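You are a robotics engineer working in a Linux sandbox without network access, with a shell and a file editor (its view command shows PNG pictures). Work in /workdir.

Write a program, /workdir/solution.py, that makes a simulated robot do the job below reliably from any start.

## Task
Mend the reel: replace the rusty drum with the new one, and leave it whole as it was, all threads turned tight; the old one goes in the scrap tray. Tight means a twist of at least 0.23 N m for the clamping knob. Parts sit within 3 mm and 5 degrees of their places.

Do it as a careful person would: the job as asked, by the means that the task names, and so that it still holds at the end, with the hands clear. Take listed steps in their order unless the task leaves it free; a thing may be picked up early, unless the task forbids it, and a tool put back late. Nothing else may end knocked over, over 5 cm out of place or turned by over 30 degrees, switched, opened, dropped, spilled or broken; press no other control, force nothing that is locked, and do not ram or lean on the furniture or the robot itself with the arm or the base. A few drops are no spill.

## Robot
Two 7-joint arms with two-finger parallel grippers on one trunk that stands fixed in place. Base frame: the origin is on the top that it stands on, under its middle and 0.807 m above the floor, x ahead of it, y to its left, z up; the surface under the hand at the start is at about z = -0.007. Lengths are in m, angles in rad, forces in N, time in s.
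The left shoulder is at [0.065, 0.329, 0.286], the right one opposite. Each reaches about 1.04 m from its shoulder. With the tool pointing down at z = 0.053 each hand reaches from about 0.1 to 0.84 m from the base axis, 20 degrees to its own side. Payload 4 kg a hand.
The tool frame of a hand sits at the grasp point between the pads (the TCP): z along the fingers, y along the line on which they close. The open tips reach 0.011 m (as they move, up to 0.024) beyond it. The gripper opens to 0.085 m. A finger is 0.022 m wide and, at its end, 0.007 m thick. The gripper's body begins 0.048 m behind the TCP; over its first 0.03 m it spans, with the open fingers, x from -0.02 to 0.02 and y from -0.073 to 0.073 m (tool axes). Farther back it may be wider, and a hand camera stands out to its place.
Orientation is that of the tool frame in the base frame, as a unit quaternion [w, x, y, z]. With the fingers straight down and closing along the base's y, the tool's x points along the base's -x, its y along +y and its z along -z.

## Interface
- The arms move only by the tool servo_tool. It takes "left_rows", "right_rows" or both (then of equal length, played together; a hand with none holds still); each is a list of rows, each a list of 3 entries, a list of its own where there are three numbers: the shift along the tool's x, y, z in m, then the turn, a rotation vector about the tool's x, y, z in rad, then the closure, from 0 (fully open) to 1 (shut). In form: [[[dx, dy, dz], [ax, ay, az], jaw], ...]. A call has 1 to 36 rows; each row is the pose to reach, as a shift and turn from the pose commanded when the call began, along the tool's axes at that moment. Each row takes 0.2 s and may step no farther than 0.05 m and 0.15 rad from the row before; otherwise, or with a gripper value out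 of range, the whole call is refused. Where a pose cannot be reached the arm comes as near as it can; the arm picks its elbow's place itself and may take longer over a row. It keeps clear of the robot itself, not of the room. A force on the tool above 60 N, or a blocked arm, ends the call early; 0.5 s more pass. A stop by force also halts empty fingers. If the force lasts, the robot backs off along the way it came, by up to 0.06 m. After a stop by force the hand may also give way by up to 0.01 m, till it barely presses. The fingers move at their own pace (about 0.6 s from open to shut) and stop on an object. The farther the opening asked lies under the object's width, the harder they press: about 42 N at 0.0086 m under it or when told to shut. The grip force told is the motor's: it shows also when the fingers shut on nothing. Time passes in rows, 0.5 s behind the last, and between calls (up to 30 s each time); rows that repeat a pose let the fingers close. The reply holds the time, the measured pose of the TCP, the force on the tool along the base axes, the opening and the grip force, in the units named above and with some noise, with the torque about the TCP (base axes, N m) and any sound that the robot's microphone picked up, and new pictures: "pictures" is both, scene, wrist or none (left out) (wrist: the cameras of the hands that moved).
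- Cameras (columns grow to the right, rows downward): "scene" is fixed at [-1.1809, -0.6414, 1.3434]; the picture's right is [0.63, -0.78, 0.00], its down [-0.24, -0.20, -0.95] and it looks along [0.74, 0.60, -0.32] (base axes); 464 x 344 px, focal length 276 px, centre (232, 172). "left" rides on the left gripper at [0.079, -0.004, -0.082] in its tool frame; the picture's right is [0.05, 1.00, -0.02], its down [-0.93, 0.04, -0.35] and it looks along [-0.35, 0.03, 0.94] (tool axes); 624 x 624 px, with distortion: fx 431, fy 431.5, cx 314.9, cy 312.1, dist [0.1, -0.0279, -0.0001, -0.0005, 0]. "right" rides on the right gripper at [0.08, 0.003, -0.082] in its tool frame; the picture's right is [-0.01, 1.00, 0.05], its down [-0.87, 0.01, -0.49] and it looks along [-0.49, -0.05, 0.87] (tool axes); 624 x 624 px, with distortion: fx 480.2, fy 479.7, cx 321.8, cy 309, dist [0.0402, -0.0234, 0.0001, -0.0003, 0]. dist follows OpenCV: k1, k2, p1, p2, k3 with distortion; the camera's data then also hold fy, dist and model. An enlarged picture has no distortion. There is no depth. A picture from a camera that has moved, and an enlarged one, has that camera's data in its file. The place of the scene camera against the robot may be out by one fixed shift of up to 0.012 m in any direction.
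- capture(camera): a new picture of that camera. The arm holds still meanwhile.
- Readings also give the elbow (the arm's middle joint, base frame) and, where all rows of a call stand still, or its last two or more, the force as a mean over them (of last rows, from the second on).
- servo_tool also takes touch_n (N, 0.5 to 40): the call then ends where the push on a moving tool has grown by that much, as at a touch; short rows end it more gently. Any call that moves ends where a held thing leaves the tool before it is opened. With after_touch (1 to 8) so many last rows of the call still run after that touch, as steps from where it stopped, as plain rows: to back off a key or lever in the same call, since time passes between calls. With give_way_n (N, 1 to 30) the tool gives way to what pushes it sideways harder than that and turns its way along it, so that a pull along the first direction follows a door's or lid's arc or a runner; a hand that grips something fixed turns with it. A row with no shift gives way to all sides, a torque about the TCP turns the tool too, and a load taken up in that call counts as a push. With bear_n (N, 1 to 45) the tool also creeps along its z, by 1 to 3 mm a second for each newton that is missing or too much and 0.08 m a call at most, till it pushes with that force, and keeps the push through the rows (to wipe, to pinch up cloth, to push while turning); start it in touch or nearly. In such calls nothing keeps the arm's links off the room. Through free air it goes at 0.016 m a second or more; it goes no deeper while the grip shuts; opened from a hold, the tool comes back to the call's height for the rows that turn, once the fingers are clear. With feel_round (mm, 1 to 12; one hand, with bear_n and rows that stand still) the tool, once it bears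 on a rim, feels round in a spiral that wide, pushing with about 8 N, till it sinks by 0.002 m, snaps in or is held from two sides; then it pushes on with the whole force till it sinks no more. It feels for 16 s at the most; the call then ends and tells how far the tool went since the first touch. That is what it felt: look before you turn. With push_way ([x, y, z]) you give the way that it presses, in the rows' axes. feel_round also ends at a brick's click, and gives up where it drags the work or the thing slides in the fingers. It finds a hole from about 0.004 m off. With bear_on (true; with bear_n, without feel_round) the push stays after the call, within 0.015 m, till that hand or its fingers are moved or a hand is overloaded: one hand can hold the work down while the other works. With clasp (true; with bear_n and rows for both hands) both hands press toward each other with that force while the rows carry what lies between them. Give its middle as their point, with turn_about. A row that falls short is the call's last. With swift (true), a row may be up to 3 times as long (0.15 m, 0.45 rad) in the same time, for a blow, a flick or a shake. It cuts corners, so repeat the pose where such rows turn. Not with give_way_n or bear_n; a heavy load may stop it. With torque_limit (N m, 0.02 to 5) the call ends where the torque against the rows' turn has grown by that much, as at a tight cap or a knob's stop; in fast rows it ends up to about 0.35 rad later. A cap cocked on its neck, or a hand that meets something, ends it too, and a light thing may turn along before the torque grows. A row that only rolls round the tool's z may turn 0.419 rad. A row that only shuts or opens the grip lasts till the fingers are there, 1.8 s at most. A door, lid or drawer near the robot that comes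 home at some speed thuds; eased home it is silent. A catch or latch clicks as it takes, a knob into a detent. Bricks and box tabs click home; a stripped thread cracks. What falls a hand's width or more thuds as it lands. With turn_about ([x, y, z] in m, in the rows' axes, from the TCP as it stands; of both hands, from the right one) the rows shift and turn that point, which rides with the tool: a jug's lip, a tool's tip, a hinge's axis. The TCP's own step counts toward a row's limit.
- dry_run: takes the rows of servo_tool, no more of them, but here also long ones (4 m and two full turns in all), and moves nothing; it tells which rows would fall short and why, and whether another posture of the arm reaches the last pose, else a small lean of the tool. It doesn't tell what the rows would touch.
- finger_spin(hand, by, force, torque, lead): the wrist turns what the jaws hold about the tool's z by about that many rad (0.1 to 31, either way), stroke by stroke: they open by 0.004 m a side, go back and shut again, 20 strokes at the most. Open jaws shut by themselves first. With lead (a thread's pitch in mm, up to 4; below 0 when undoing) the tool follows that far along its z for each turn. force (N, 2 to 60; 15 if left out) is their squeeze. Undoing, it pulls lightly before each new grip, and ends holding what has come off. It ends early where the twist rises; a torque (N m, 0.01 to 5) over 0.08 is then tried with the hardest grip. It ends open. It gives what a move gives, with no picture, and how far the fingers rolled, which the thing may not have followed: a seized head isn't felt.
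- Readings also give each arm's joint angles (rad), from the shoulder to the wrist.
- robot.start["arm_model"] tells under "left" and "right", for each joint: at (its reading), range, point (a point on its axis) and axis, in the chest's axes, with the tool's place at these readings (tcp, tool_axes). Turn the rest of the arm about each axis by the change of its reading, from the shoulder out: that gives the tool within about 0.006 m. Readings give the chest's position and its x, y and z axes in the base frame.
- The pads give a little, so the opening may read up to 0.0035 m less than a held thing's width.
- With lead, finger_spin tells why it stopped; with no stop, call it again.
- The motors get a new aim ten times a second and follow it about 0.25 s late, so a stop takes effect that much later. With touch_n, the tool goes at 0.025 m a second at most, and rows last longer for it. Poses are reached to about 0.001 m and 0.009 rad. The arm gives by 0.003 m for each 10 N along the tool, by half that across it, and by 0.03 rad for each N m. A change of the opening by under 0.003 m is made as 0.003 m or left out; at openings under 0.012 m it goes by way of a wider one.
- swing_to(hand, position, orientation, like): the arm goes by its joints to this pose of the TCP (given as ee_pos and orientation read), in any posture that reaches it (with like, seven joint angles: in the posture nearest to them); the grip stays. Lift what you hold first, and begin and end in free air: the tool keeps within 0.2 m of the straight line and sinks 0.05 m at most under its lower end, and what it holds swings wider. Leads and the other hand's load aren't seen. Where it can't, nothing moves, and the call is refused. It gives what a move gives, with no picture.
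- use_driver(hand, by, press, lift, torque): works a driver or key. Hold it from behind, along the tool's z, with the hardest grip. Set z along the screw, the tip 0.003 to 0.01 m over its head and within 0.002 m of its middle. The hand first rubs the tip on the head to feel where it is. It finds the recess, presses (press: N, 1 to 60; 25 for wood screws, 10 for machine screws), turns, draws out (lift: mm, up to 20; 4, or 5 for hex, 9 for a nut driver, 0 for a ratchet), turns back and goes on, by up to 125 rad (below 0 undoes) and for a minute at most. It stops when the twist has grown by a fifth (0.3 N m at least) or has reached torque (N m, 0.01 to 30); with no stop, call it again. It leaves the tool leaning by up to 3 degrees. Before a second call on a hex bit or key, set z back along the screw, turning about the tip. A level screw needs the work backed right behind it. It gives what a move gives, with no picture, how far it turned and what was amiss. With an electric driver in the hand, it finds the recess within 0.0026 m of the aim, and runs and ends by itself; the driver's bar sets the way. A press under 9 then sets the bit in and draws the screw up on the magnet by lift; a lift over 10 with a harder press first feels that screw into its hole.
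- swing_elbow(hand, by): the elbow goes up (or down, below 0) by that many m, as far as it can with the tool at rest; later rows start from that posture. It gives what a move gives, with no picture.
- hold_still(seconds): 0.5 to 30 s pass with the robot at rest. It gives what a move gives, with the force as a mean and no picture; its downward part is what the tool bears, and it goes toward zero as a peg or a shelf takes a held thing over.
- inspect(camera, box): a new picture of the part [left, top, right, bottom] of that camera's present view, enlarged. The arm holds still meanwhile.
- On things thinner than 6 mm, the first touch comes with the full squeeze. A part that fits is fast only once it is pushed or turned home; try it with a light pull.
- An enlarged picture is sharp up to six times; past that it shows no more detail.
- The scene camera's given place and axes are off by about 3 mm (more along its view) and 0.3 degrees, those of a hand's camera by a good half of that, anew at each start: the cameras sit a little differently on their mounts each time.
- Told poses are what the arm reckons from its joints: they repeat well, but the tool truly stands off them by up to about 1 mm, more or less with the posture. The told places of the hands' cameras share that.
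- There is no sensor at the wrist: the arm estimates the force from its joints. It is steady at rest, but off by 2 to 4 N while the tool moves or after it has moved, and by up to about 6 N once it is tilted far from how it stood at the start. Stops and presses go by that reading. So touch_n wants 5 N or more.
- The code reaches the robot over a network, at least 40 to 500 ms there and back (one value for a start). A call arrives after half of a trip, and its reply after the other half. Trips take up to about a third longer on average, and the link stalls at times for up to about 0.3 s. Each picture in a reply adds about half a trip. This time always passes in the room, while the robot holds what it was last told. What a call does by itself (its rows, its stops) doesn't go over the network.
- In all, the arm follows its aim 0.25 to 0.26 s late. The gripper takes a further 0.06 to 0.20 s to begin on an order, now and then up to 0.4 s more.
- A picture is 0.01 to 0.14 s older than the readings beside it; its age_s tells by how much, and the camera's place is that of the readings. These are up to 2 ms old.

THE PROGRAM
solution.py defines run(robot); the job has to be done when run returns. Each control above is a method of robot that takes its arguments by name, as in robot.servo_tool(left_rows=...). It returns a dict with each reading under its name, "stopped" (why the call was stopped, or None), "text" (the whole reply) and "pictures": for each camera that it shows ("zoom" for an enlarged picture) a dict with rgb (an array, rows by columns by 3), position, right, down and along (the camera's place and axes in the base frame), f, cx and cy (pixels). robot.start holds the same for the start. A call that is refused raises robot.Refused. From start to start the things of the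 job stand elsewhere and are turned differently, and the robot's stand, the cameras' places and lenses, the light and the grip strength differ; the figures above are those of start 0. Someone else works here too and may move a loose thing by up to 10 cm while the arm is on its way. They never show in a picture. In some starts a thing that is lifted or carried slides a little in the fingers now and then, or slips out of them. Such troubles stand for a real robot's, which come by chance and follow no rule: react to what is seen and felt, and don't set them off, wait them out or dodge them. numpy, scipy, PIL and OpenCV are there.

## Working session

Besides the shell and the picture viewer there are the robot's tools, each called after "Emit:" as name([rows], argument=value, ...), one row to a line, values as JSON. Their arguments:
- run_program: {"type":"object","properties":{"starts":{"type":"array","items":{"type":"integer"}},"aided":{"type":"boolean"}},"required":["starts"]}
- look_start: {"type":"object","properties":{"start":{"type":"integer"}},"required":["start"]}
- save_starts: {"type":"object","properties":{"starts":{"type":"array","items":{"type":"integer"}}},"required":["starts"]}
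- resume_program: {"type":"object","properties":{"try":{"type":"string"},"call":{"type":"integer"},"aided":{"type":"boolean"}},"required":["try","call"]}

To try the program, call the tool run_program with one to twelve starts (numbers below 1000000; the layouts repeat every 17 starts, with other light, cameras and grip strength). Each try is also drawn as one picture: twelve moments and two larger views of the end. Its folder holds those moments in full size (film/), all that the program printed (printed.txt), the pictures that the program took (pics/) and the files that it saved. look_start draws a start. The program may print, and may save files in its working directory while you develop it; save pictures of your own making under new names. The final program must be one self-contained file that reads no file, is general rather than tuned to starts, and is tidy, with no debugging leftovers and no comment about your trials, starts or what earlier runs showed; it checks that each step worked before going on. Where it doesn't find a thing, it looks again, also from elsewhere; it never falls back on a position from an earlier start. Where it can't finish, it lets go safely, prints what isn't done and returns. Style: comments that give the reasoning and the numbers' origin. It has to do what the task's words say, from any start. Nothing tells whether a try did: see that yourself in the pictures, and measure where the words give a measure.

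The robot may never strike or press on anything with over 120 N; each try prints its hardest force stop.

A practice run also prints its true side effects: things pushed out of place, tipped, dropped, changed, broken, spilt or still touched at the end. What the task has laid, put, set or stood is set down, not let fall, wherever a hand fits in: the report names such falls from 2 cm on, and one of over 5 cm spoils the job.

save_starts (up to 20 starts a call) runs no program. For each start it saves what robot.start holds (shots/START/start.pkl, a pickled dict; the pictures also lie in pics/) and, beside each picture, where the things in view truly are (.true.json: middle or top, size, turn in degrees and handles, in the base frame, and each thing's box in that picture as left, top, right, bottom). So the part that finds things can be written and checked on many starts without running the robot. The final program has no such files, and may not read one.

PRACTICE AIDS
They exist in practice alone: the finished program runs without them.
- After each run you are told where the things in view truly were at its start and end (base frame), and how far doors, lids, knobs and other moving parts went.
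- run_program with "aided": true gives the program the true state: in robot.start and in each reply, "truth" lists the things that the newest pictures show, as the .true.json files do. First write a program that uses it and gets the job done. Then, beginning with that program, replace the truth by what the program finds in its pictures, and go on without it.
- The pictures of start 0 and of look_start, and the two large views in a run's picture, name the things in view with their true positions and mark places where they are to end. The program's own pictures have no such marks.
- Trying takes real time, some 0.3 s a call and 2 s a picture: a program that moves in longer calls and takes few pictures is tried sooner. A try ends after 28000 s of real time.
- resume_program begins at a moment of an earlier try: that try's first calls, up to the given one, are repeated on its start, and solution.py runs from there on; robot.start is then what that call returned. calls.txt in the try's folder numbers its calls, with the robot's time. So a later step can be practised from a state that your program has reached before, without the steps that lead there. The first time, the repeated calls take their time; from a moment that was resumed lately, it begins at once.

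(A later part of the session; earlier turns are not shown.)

View /tmp/m.png

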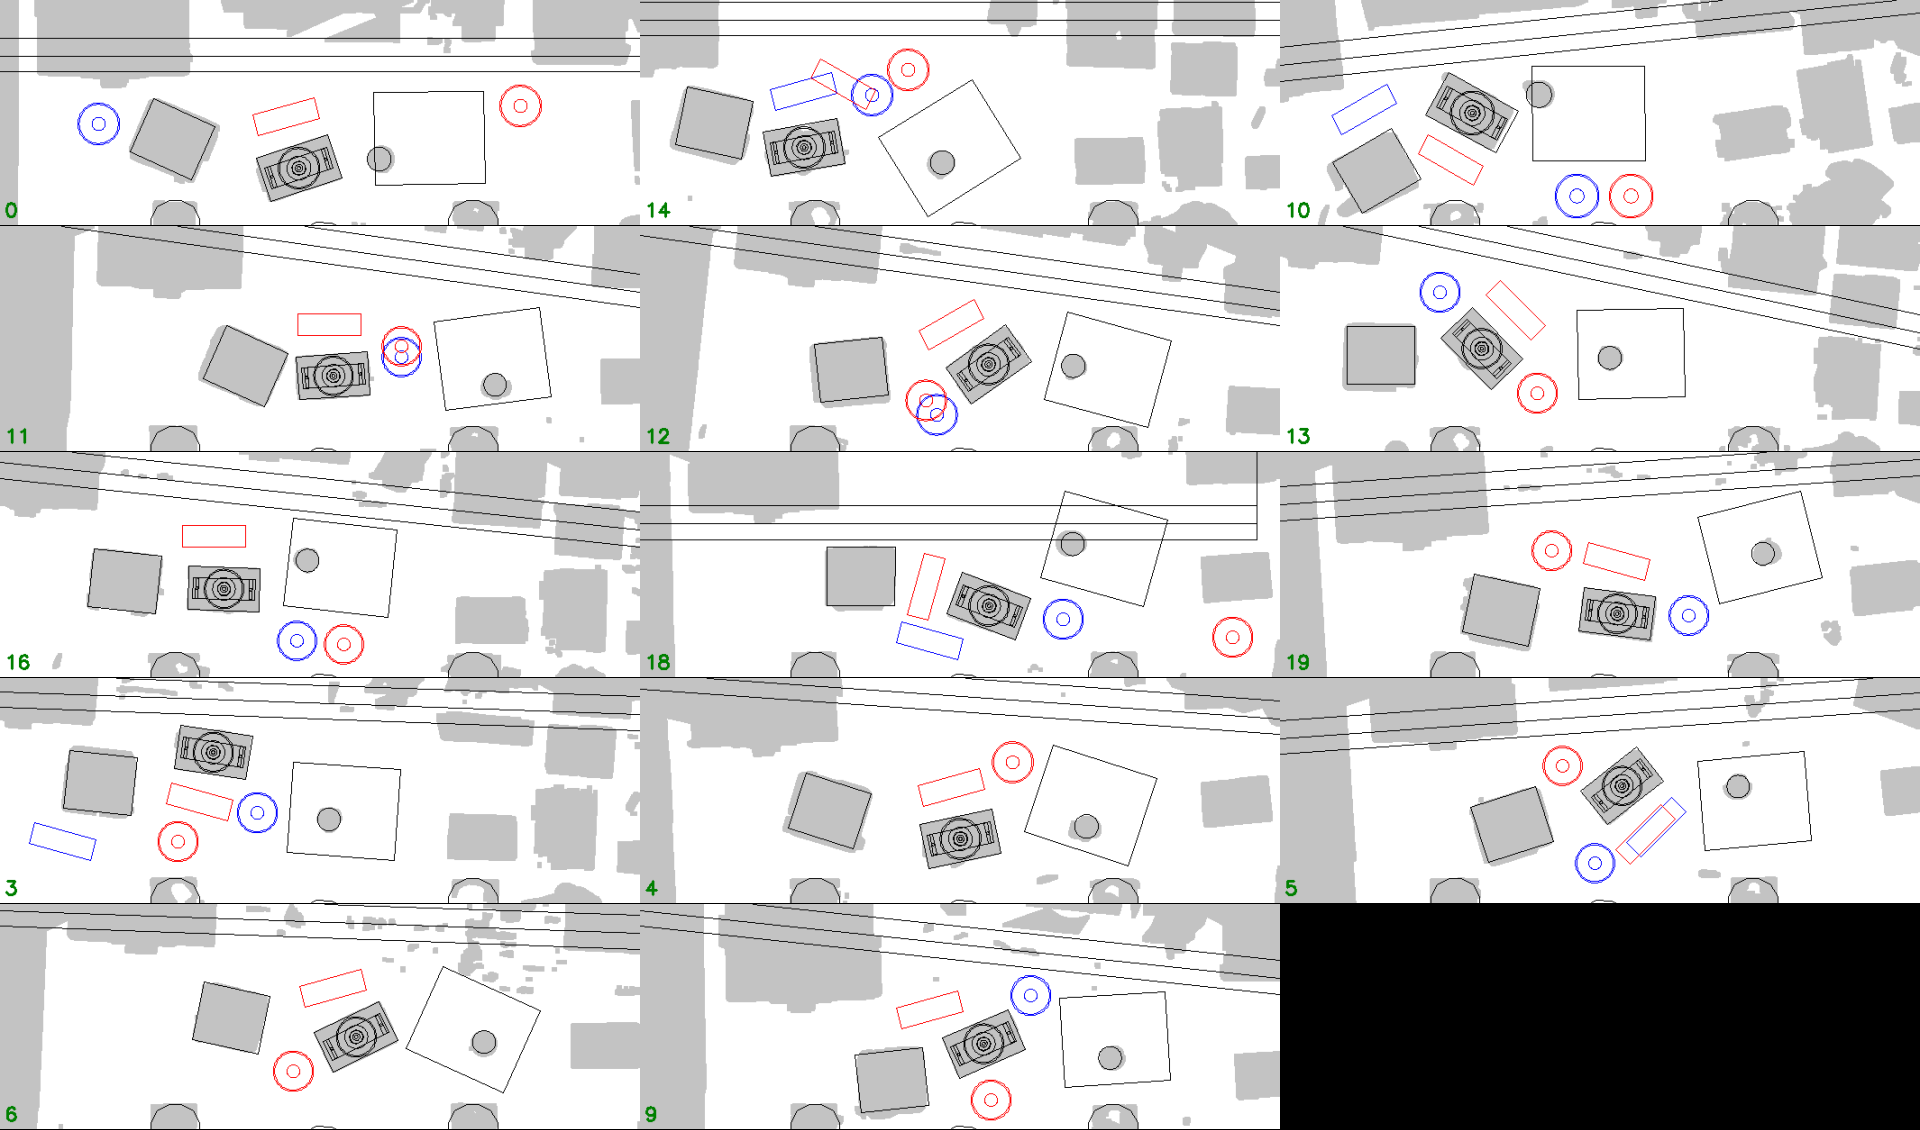

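```bash
cd /workdir && ls dev dev/src && wc -l dev/src/*.py && cat dev/src/a_head.py dev/src/b_arm.py
```

```text
dev:
base.py
c1.py
e1.py
e10.py
e2.py
e3.py
e4.py
e5.py
e6.py
e7.py
e8.py
e9.py
e9h.py
geo.py
hook.py
layouts.pkl
layouts.py
mont.py
src
t_survey.py
util.py
vdev.py

dev/src:
a_head.py
b_arm.py
c_shapes.py
d_view.py
e_bench.py
   53 dev/src/a_head.py
  178 dev/src/b_arm.py
  125 dev/src/c_shapes.py
  214 dev/src/d_view.py
  235 dev/src/e_bench.py
  805 total
"""Replace the rusty spring drum of a strap reel with the new one."""
import collections
import functools
import itertools

import cv2
import numpy as np
from scipy.spatial.distance import cdist
from scipy.spatial.transform import Rotation

UP = np.array([0.0, 0.0, 1.0])


class Trouble(Exception):
    """A step did not go as planned; a fresh look and another go may mend it."""


class Slipped(Trouble):
    """The held part has left the fingers."""


def wrap(angle, period=2 * np.pi):
    return (angle + period / 2) % period - period / 2


def bearing(vector):
    return np.arctan2(vector[1], vector[0])


def level(angle):
    """The level unit vector of this bearing."""
    return np.array([np.cos(angle), np.sin(angle), 0.0])


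def turn(vector):
    return Rotation.from_rotvec(vector).as_matrix()


def turn_vector(matrix):
    return Rotation.from_matrix(matrix).as_rotvec()


def turn_between(a, b):
    """The shortest rotation vector that takes unit vector a to unit vector b."""
    axis = np.cross(a, b)
    sine = np.linalg.norm(axis)
    return axis * np.arctan2(sine, a @ b) / max(sine, 1e-12)


def facing(heading, tilt=0.0):
    """Tool axes: fingers down, camera toward heading, fingers then tipped that way by tilt."""
    return Rotation.from_euler("ZXY", [heading, np.pi, tilt]).as_matrix()


# ---------------------------------------------------------------- the arms

# Link lengths and the shoulder's place, as robot.start["arm_model"] gives them.
UPPER_ARM, FOREARM, HAND = 0.4208, 0.3144, 0.3095
SHOULDER = np.array([0.06, 0.33, 0.2857])
# The elbow's range lets the wrist be 0.244 to 0.735 m from the shoulder; these keep off the ends.
NEAREST, FARTHEST = 0.252, 0.728
# The last joint ends at 3.05 rad, and beyond 2.6 rad the arm makes way with its elbow.
MOST_ROLL = 2.55
# The wrist bends by 2.04 rad at most.
MOST_FLEX = 1.97
LINK_RADIUS = 0.05
# Along this x a hand passes both arms' feet and the mast, and stays short of the bench's back.
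LANE = 0.28
WIDEST = 0.085


def tip_reach(opening):
    """How far the fingertips stand beyond the TCP: they swing on links 57 mm long."""
    return np.sqrt(0.05705 ** 2 - (opening / 2 - 0.0051) ** 2) - 0.0325


def closure(opening):
    return float(np.clip(1 - opening / WIDEST, 0, 1))


class Arm:
    """One arm. Every move starts from the measured pose, so errors do not add up."""

    def __init__(self, robot, hand):
        self.robot, self.hand = robot, hand
        self.side = 1 if hand == "left" else -1
        self.shoulder = SHOULDER * [1, self.side, 1]
        self.opening = WIDEST
        self.mount_error, self.bench_tint = np.zeros(6), np.zeros(3)
        self.note(robot.start)

    def note(self, reply):
        def read(name):
            return np.array(reply[f"{self.hand}_{name}"], float)

        self.reply = reply
        self.pos, self.joints = read("ee_pos"), read("joint angles")
        self.rot = Rotation.from_quat(np.roll(read("orientation"), -1)).as_matrix()
        self.width, self.force, self.torque = float(read("width")), read("force"), read("ft_torque")

    def posture(self, pos, rot):
        """Joint angles and the elbow's place for a pose, with the elbow as high as it goes."""
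        wrist = pos - HAND * rot[:, 2] - self.shoulder
        out = level(bearing(wrist))
        across = np.cross(UP, out)
        bend = np.arccos(np.clip(
            (wrist @ wrist - UPPER_ARM ** 2 - FOREARM ** 2) / (2 * UPPER_ARM * FOREARM), -1, 1))
        pitch = np.arctan2(wrist @ out, wrist[2]) - np.arctan2(
            FOREARM * np.sin(bend), UPPER_ARM + FOREARM * np.cos(bend))
        forearm = np.sin(pitch + bend) * out + np.cos(pitch + bend) * UP
        hinge = turn_between(forearm, rot[:, 2])
        flex = np.copysign(np.linalg.norm(hinge) + 1e-9, hinge @ across)
        hinge /= flex
        twist = np.arctan2(np.cross(across, hinge) @ forearm, across @ hinge)
        zero = np.cross(rot[:, 2], hinge)
        roll = np.arctan2(np.cross(zero, rot[:, 0]) @ rot[:, 2], zero @ rot[:, 0])
        joints = [-self.side * bearing(wrist), pitch, 0, bend, self.side * twist, flex, self.side * roll]
        return np.array(joints), self.shoulder + UPPER_ARM * (np.sin(pitch) * out + np.cos(pitch) * UP)

    def reach(self, pos, rot):
        """How well the arm reaches a pose: under 0 not at all, from 1 on with room to spare."""
        span = np.linalg.norm(pos - HAND * rot[:, 2] - self.shoulder)
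        ease = min(span - NEAREST, FARTHEST - span) / 0.025
        if ease < 0:
            return ease
        joints = np.abs(self.posture(pos, rot)[0])
        return min(ease, (MOST_ROLL - joints[6]) / 0.4, (MOST_FLEX - joints[5]) / 0.15)

    def links(self, pos, rot):
        """Middles of balls of LINK_RADIUS that cover the arm from the gripper's flange to the shoulder."""
        joints = [pos - 0.19 * rot[:, 2], pos - HAND * rot[:, 2], self.posture(pos, rot)[1], self.shoulder]
        return np.concatenate([np.linspace(a, b, 9) for a, b in zip(joints, joints[1:])])

    def send(self, rows, pictures="none", **options):
        """Play rows; tell whether the touch or twist asked for has ended them."""
        self.note(self.robot.servo_tool(**{self.hand + "_rows": rows}, pictures=pictures, **options))
        stopped = self.reply["stopped"]
        if stopped and "left the tool" in stopped:
            raise Slipped("the part slipped out of the fingers")
        if stopped and not options:
            raise Trouble(f"the {self.hand} arm was stopped: {stopped}")
        if "out of reach" in self.reply["text"]:
            raise Trouble(f"the {self.hand} arm fell short of its pose")
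        return bool(stopped)

    def row(self, shift=(0, 0, 0), spin=(0, 0, 0)):
        """A row from a shift and a rotation vector in the base's axes."""
        return [(shift @ self.rot).tolist(), (spin @ self.rot).tolist(), closure(self.opening)]

    def follow(self, poses, **options):
        for first in range(0, len(poses), 36):
            rows = [self.row(pos - self.pos, turn_vector(rot @ self.rot.T))
                    for pos, rot in poses[first:first + 36]]
            if self.send(rows, **options):
                return True
        return False

    def line(self, pos, rot=None, step=0.02, **options):
        """Move straight, by step (m) a row."""
        shift = pos - self.pos
        spin = np.zeros(3) if rot is None else turn_vector(rot @ self.rot.T)
        count = int(max(np.linalg.norm(shift) / step, np.linalg.norm(spin) / 0.12)) + 1
        return self.follow([(self.pos + shift * part, turn(spin * part) @ self.rot)
                            for part in np.arange(1, count + 1) / count], **options)

    def settle(self, pos, rot):
        """Go straight to a pose near by and trim away what the arm is off."""
        for _ in range(3):
            if np.linalg.norm(pos - self.pos) < 0.0002 and np.abs(rot - self.rot).max() < 0.004:
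                return
            self.line(pos, rot)

    def route(self, pos, rot):
        """Poses from here to there, along the lane and never through the end of the wrist's roll."""
        def split(pos, rot):
            wrist = pos - HAND * rot[:, 2]
            lean = turn_between(-UP, rot[:, 2])
            roll = wrap(bearing(turn(-lean) @ rot[:, 0]) - bearing(wrist - self.shoulder))
            return np.array([wrist[0], wrist[1], pos[2], lean[0], lean[1], roll])

        start, end = split(self.pos, self.rot), split(pos, rot)
        last_joint = -self.side * self.joints[6]
        start[5] = last_joint + wrap(start[5] - last_joint)
        part = np.linspace(0, 1, 400)
        way = start + np.outer(part, end - start)
        in_lane = np.minimum(1, np.minimum(part, 1 - part) * abs(end[1] - start[1]) / 0.1)
        way[:, 0] += in_lane * (LANE - way[:, 0])
        out = way[:, :2] - self.shoulder[:2]
        rots = (Rotation.from_rotvec(way[:, 3:6] * [1, 1, 0])
                * Rotation.from_rotvec(np.outer(way[:, 5] + bearing(out.T), UP))).as_matrix() @ facing(0)
        places = way[:, :3] + HAND * rots[:, :, 2] * [1, 1, 0]
        # Where the wrist would come too near to its shoulder, it goes over it.
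        rise = np.sqrt(np.maximum(0, NEAREST ** 2 - (out ** 2).sum(1)))
        over = self.shoulder[2] + rise + HAND * rots[:, 2, 2]
        places[:, 2] = np.where(rise > 0, np.maximum(places[:, 2], over), places[:, 2])
        swung = Rotation.from_matrix(rots[1:] @ rots[:-1].transpose(0, 2, 1)).magnitude()
        rows = np.cumsum(np.maximum(np.linalg.norm(np.diff(places, axis=0), axis=1) / 0.025, swung / 0.11))
        picked = np.flatnonzero(np.diff(rows.astype(int))) + 1
        return [(places[i], rots[i]) for i in picked] + [(pos, rot)]

    def travel(self, pos, rot):
        """Go to a pose in free air, and raise the elbow again if it has drifted aside."""
        self.follow(self.route(pos, rot))
        if abs(self.joints[2]) > 0.45:
            self.swing(pos, rot)

    def swing(self, pos, rot):
        try:
            self.note(self.robot.swing_to(
                hand=self.hand, position=pos.tolist(), like=self.posture(pos, rot)[0].tolist(),
                orientation=np.roll(Rotation.from_matrix(rot).as_quat(), 1).tolist()))
        except self.robot.Refused:
            self.follow(self.route(pos, rot))

    def lookout(self, outward):
        """A pose 0.31 m up, swung outward by this angle, with the camera looking straight down."""
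        rot = facing(self.side * outward, 0.3)
        return self.shoulder + 0.17 * level(self.side * outward) + 0.32 * UP + HAND * rot[:, 2], rot

    def grip(self, opening):
        self.opening = opening
        self.send([self.row()] * 2)

    def look(self):
        self.send([self.row()], pictures="wrist")
        return View(self)

    def feel(self, pos, step=0.002):
        """Move straight until something is in the way; 8 N is twice the force reading's own wander."""
        return self.line(pos, step=step, touch_n=8)
```

```bash
cd /workdir && cat dev/src/c_shapes.py dev/src/d_view.py
```

```text
# ---------------------------------------------------------------- shapes

def ring(radius, x=0.0, y=0.0, sides=None):
    """A regular outline whose sides touch the circle, the first one square to x."""
    sides = sides or int(np.clip(radius / 0.0003, 16, 72))
    angles = (np.arange(sides) + 0.5) * 2 * np.pi / sides
    return [x, y] + radius / np.cos(np.pi / sides) * np.stack([np.cos(angles), np.sin(angles)], 1)


def oblong(length, width, x=0.0, y=0.0):
    return [x, y] + np.array([[1, 1], [-1, 1], [-1, -1], [1, -1]]) * [length / 2, width / 2]


class Shape:
    """Upright convex solids (outline, bottom, top) and marks (outline, height) on their faces."""

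    def __init__(self, solids, marks=(), spacing=0.002):
        self.solids, self.faces = solids, []
        edges = []

        def edge(start, end, *sides):
            count = max(1, round(np.linalg.norm(end - start) / spacing))
            along = (end - start) / np.linalg.norm(end - start)
            edges.extend([start + (end - start) * (i + 0.5) / count, along, *(sides or (UP, -UP))]
                         for i in range(count))

        for outline, bottom, top in solids:
            sides = np.roll(outline, -1, 0) - outline
            normals = np.c_[sides[:, 1], -sides[:, 0], 0 * sides[:, 0]] / np.hypot(*sides.T)[:, None]
            self.faces.append((np.r_[normals, [UP, -UP]], np.r_[(normals[:, :2] * outline).sum(1), top, -bottom]))
            for i, corner in enumerate(outline):
                edge(np.r_[corner, bottom], np.r_[corner, top], normals[i - 1], normals[i])
        rims = [(outline, height) for outline, *heights in solids for height in heights]
        for outline, height in rims + list(marks):
            for start, end in zip(outline, np.roll(outline, -1, 0)):
                edge(np.r_[start, height], np.r_[end, height])
        self.points, self.tangents, self.one_side, self.other_side = np.array(edges).transpose(1, 0, 2)

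    def outlined(self, eye):
        """Which edge points draw a line: all rims, but upright edges only on the silhouette."""
        rays = eye - self.points
        return (rays * self.one_side).sum(1) * (rays * self.other_side).sum(1) < 0

    def hides(self, points, eye):
        """Which points have a solid between them and the eye, by clipping the rays face by face."""
        hidden = np.zeros(len(points), bool)
        for normals, offsets in self.faces:
            room = offsets - 0.0001 - points @ normals.T
            rate = (eye - points) @ normals.T + 1e-12
            enter = np.where(rate < 0, room / rate, 0).max(1)
            hidden |= np.maximum(enter, 0) < np.where(rate > 0, room / rate, 1).min(1)
        return hidden

    def distance(self, points, overhang=False):
        """About how far each point is from the solids; unless overhang, they reach to the ground."""
        last = None if overhang else -1
        return np.min([(points @ normals[:last].T - offsets[:last]).max(1) for normals, offsets in self.faces], 0)


class Body:
    """A shape with its pose and size; pos is the middle of its underside."""

    def __init__(self, shape, pos, rot, scale=1.0):
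        self.shape, self.pos, self.rot, self.scale = shape, np.array(pos, float), rot, scale
        self.match, self.mount_change = 0.0, np.zeros(6)

    @property
    def yaw(self):
        return bearing(self.rot[:, 0])

    @property
    def tilt(self):
        return np.arccos(np.clip(self.rot[2, 2], -1, 1))

    def world(self, points):
        return self.pos + self.scale * np.asarray(points) @ self.rot.T

    def local(self, points):
        return (points - self.pos) @ self.rot / self.scale

    def changed(self, change):
        """This body shifted, turned and grown by seven numbers."""
        return Body(self.shape, self.pos + change[:3], turn(change[3:6]) @ self.rot, self.scale + change[6])


@functools.lru_cache(None)
def hand_shape(opening):
    """The gripper in tool axes: pads, the links behind them, the housing, and last the camera."""
    tip, half = tip_reach(opening), opening / 2
    solids = []
    for side in (1, -1):
        solids += [(oblong(0.023, 0.009, y=side * (half + 0.004)), tip - 0.02, tip),
                   (oblong(0.023, 0.016, y=side * (half + 0.0075)), tip - 0.042, tip - 0.02),
                   (oblong(0.038, 0.03, y=side * (half + 0.015)), -0.08, tip - 0.042)]
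    solids += [(oblong(0.04, 0.13), -0.1, tip - 0.062), (oblong(0.076, 0.086), -0.2, -0.07),
               (oblong(0.07, 0.05, x=0.07), -0.125, -0.072)]
    return Shape(solids, spacing=0.012)


# The parts, measured by fitting these models to close pictures of a reel with a 162 mm frame.
# All parts of a reel are larger or smaller by one factor, which is measured on the spot.
BASE_TOP, POST_TOP, AXLE_TOP, POST_X = 0.0035, 0.0518, 0.0694, 0.06125
FRAME = Shape(
    [(oblong(0.162, 0.0983), 0, BASE_TOP), (ring(0.00375), BASE_TOP, 0.0677)]
    + [(oblong(0.007, 0.0456, x), BASE_TOP, POST_TOP) for x in (-POST_X, POST_X)]
    + [(ring(0.0029, x), POST_TOP, 0.0547) for x in (-POST_X, POST_X)],
    [(ring(0.0028), AXLE_TOP)] + [(ring(0.0027, x, y), BASE_TOP) for x, y in oblong(0.1473, 0.0805)])
DRUM = Shape([(ring(0.0258), 0, 0.0155)], [(ring(0.0226), 0.0155), (ring(0.0043), 0.0155)])
SPOOL = Shape([(ring(0.045), 0.0191, 0.021), (ring(0.042), 0.0019, 0.0191), (ring(0.045), 0, 0.0019),
               (ring(0.0143), 0.021, 0.0325)], [(ring(0.0043), 0.0325)])
PLATE = Shape([(oblong(0.141, 0.0472), 0, 0.003)],
              [(ring(0.0047), 0.003), (ring(0.0036, -POST_X), 0.003), (ring(0.0036, POST_X), 0.003)])
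KNOB = Shape([(ring(0.015, sides=8), 0.0057, 0.0172), (ring(0.008), 0, 0.0057)], [(ring(0.0041), 0.0172)], 0.001)
BOARD = Shape([(oblong(0.238, 0.2), 0, 0.0075)], spacing=0.004)
TRAY = Shape([(oblong(0.15, 0.13), 0, 0.03)], spacing=0.01)


def stacked(*layers):
    """One shape of several, each given with its height."""
    return Shape([(outline, bottom + z, top + z) for shape, z in layers for outline, bottom, top in shape.solids])


REEL = stacked((FRAME, 0), (SPOOL, 0.019), (PLATE, POST_TOP))


# ---------------------------------------------------------------- seeing

# Relative changes of red, green and blue as brightness and two tints. The tints count more:
# shadows and glare change the brightness, but only another material changes the tint much.
TINTS = np.array([[1 / 3, 1 / 3, 1 / 3], [1.2, -1.2, 0], [0.7, 0.7, -1.4]], np.float32).T


class View:
    """The picture that an arm's last reply holds, with the hand as it then stood."""

    def __init__(self, arm):
        self.arm = arm
        self.picture = arm.reply["pictures"][arm.hand]
        self.hand = Body(Shape(hand_shape(arm.width).solids[:-1], spacing=1), arm.pos, arm.rot)
        self.rgb = cv2.GaussianBlur(np.asarray(self.picture["rgb"], np.float32), (0, 0), 0.7)

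    def camera(self, change=0):
        """The camera's place and axes, corrected for how it truly sits on its mount."""
        error = self.arm.mount_error + change
        axes = np.array([self.picture[name] for name in ("right", "down", "along")]).T
        return self.picture["position"] + self.hand.rot @ error[:3], turn(self.hand.rot @ error[3:]) @ axes

    def project(self, points, change=0):
        eye, axes = self.camera(change)
        seen = (points - eye) @ axes
        x, y = np.clip(seen[:, :2] / np.maximum(seen[:, 2:], 1e-6), -1, 1).T
        k1, k2, p1, p2, k3 = self.picture.get("dist", np.zeros(5))
        square = x * x + y * y
        stretch = 1 + square * (k1 + square * (k2 + square * k3)) + 2 * (p1 * y + p2 * x)
        focal = self.picture["f"]
        return np.stack([(x * stretch + p2 * square) * focal + self.picture["cx"],
                         (y * stretch + p1 * square) * self.picture.get("fy", focal) + self.picture["cy"]], 1)

    def shows(self, points, bodies=()):
        """Which points lie in the picture and behind neither the hand nor one of these bodies."""
        pixels, eye = self.project(points), self.camera()[0]
        shown = ((pixels > 3) & (pixels < np.array(self.rgb.shape[1::-1]) - 4)).all(1)
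        for body in (self.hand, *bodies):
            shown[shown] = ~body.shape.hides(body.local(points[shown]), body.local(eye))
        return shown

    def sample(self, pixels):
        return cv2.remap(self.rgb, pixels.astype(np.float32), None, cv2.INTER_CUBIC,
                         borderMode=cv2.BORDER_REPLICATE)

    def edges_near(self, body, others, reach, change=0):
        """Search the picture across each of the body's edge points in view, by reach pixels.

        Gives the points, the edges' normals in the picture, and at each half pixel of the search
        how clear an edge is there (0 to 1) and how far off it lies exactly.
        """
        shape = body.shape
        drawn = shape.outlined(body.local(self.camera()[0]))
        drawn[drawn] = self.shows(body.world(shape.points[drawn]), (body, *others))
        points = shape.points[drawn]
        pixels = self.project(body.world(points), change)
        steps = np.arange(-reach - 1, reach + 1.1, 0.5)
        if not drawn.any():
            return points, pixels, *np.zeros((2, 0, len(steps) - 4))
        along = self.project(body.world(points + 1e-4 * shape.tangents[drawn]), change) - pixels
        along /= np.linalg.norm(along, axis=1, keepdims=True) + 1e-12
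        normals = along[:, ::-1] * [1, -1]
        across = pixels[:, None] + steps[:, None] * normals[:, None]
        lines = [self.sample(across + aside * along[:, None]) for aside in (-1.5, 0, 1.5)]
        profile = sum(lines) / 3
        light = profile.mean(1, keepdims=True) + 25
        strength = np.linalg.norm((profile[:, 2:] - profile[:, :-2]) / light @ TINTS, axis=2)
        # An edge that crosses the model's at a slant is some other edge.
        strength -= np.linalg.norm((lines[2] - lines[0])[:, 1:-1] / light @ TINTS, axis=2) / 3
        before, here, after = strength[:, :-2], strength[:, 1:-1], strength[:, 2:]
        # Wood grain and camera grain stay under about 3 % a pixel.
        clear = np.where((here >= before) & (here > after) & (here > 0), here ** 2 / (here ** 2 + 0.04 ** 2), 0)
        bend = np.minimum(before - 2 * here + after, -1e-6)
        return points, normals, clear, steps[2:-2] + np.clip(0.25 * (before - after) / bend, -0.25, 0.25)

    def from_above(self, grid, height, bodies=()):
        """The picture laid onto a level grid, as brightness and tints, and which cells it shows."""
        points = (grid + height * UP).reshape(-1, 3)
        colours = np.maximum(self.sample(self.project(points).reshape(*grid.shape[:2], 2)), 0)
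        return np.log(colours + 8) @ TINTS, self.shows(points, bodies).reshape(grid.shape[:2])

    def tint_of(self, body, points, others=()):
        """Brightness and tints, less the bench's, of those of the body's points that are in view."""
        places = body.world(points)
        colours = np.maximum(self.sample(self.project(places)[None])[0], 0)
        return (np.log(colours + 8) @ TINTS - self.arm.bench_tint)[self.shows(places, (body, *others))]


def fit(body, views, doubt, others=(), reaches=(20, 8, 3)):
    """Lay the body's edges on the pictures' edges.

    doubt says how far off each may be: shift (3), turn (3), size, and the shift (3) and turn (3)
    of the camera on its mount; what is zero or left out stays. The new body's match is the share
    of its edges in view that the pictures bear out.
    """
    doubt = np.r_[doubt, np.zeros(13 - len(doubt))]
    free = np.diag(doubt)[doubt > 0]
    state = np.zeros(len(free))
    dice = np.random.default_rng(0)
    for reach in reaches:
        change = state @ free
        found = [view.edges_near(body.changed(change), others, reach, change[7:]) for view in views]
        clear, offsets = (np.concatenate([edges[i] for edges in found]) for i in (2, 3))
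        if len(clear) < 20:
            return body.changed(np.zeros(7))

        def across(change):
            moved = body.changed(change)
            return np.concatenate([(view.project(moved.world(points), change[7:]) * normals).sum(1)
                                   for view, (points, normals, _, _) in zip(views, found)])

        slope = (np.stack([across(change + 0.001 * way) for way in free], 1) - across(change)[:, None]) / 0.001
        each = np.arange(len(clear))
        # First a vote among many poses, as shadows and the drum's spiral would trap a plain descent.
        cells = np.arange(clear.shape[1])
        width = 1 + reach / 12
        votes = (clear[:, None] * np.exp(-((cells[:, None] - cells) / (2 * width)) ** 2)).max(2)
        votes[:, [0, -1]] = 0
        spread = np.minimum(1, 0.4 * reach / np.sqrt((slope ** 2).mean(0) + 1e-9))
        step = np.zeros(len(free))
        for share in (1, 0.6, 0.3):
            tries = step + np.r_[[0 * step], share * spread * dice.normal(size=(50 * reach, len(free)))]
            at = np.clip(np.rint(2 * (tries @ slope.T + reach)).astype(int), 0, cells[-1])
            step = tries[(votes[each, at].sum(1) - ((state + tries) ** 2).sum(1)).argmax()]
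        # Then least squares. Neighbouring points err alike, so each counts as 1.5 pixels unsure.
        for _ in range(5):
            misses = (slope @ step)[:, None] - offsets
            weights = clear / (1 + (misses / width) ** 2) ** 2 / 1.5 ** 2
            best = each, weights.argmax(1)
            step = step - np.linalg.solve(slope.T @ (weights[best][:, None] * slope) + np.eye(len(free)),
                                          slope.T @ (weights[best] * misses[best]) + state + step)
        state += step
    fitted = body.changed(state @ free)
    fitted.match = (clear[best] * np.exp(-(misses[best] / 1.5) ** 2)).mean()
    fitted.mount_change = (state @ free)[7:]
    return fitted


CELL = 0.002


def level_grid(low, high):
    """Points CELL apart at height 0, from the corner low to the corner high; x runs down the rows."""
    x, y = np.mgrid[low[0]:high[0]:CELL, low[1]:high[1]:CELL]
    return np.dstack([x, y, 0 * x])


def edge_field(views, grid, height, bodies=()):
    """The edges on a level grid, as the mean over the views.

    A gradient squared as a complex number keeps the edge's direction but not which side is lighter.
    """
    total, count = 0, 0
    for view in views:
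        tints, shown = view.from_above(grid, height, bodies)
        shown = cv2.erode(shown.astype(np.uint8), np.ones((5, 5)))
        gradient = cv2.Sobel(tints, -1, 0, 1, scale=0.125) + 1j * cv2.Sobel(tints, -1, 1, 0, scale=0.125)
        squared = (gradient ** 2).sum(2)
        total, count = total + shown * squared / (np.abs(squared) + 0.04 ** 2), count + shown
    return total / np.maximum(count, 1)


def tint_field(views, grid, height, test, bodies=()):
    """From 1 where all views see a tint that passes the test to -1 where none does; 0 if unseen."""
    total, count = 0, 0
    for view in views:
        tints, shown = view.from_above(grid, height, bodies)
        passed = test(cv2.blur(tints, (3, 3)) - view.arm.bench_tint)
        total, count = total + shown * np.where(passed, 1, -1), count + shown
    return total / np.maximum(count, 1)


def not_wood(tints):
    return np.hypot(tints[..., 1], tints[..., 2]) > 0.2


def red(tints):
    return tints[..., 1] > 0.45


def best_places(field, grid, points, weights, yaws, count=1):
    """Slide and turn weighted points over a field; gives (score, place, yaw) of the best fits."""
    half = int(np.linalg.norm(points, axis=1).max() / CELL) + 2
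    planes = [cv2.GaussianBlur(part.astype(np.float32), (0, 0), 1) for part in (field.real, field.imag)]
    scores = []
    for yaw in yaws:
        cells = np.rint(points @ turn(yaw * UP).T / CELL).astype(int) + half
        stencil = np.zeros((2 * half + 1,) * 2, np.complex64)
        np.add.at(stencil, (cells[:, 0], cells[:, 1]), weights * np.exp(2j * yaw * np.iscomplexobj(field)))
        scores.append(sum(cv2.filter2D(plane, -1, part / len(points), borderType=cv2.BORDER_CONSTANT)
                          for plane, part in zip(planes, (stencil.real, stencil.imag))))
    best, best_yaw = np.max(scores, 0), np.argmax(scores, 0)
    places = []
    for _ in range(count):
        cell = np.unravel_index(best.argmax(), best.shape)
        places.append((best[cell], grid[cell], yaws[best_yaw[cell]]))
        best[np.linalg.norm(grid - grid[cell], axis=2) < 0.02] = -np.inf
    return places


def guesses(shape, views, grid, height, scale, count=3, bodies=()):
    """Upright bodies at the places where the top of the shape's first solid lies best on edges."""
    outline, _, top = shape.solids[0]
    rim = Shape([], [(outline * scale, 0)], spacing=CELL / 2)
    field = edge_field(views, grid, height + top * scale, bodies)
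    yaws = np.radians(np.arange(0, 180, 2.5)) if len(outline) == 4 else [0.0]
    places = best_places(field, grid, rim.points, -np.exp(2j * bearing(rim.tangents.T)), yaws, count)
    return [Body(shape, place + height * UP, turn(yaw * UP), scale) for _, place, yaw in places]


def best_match(bodies):
    return max(bodies, key=lambda body: body.match)
```

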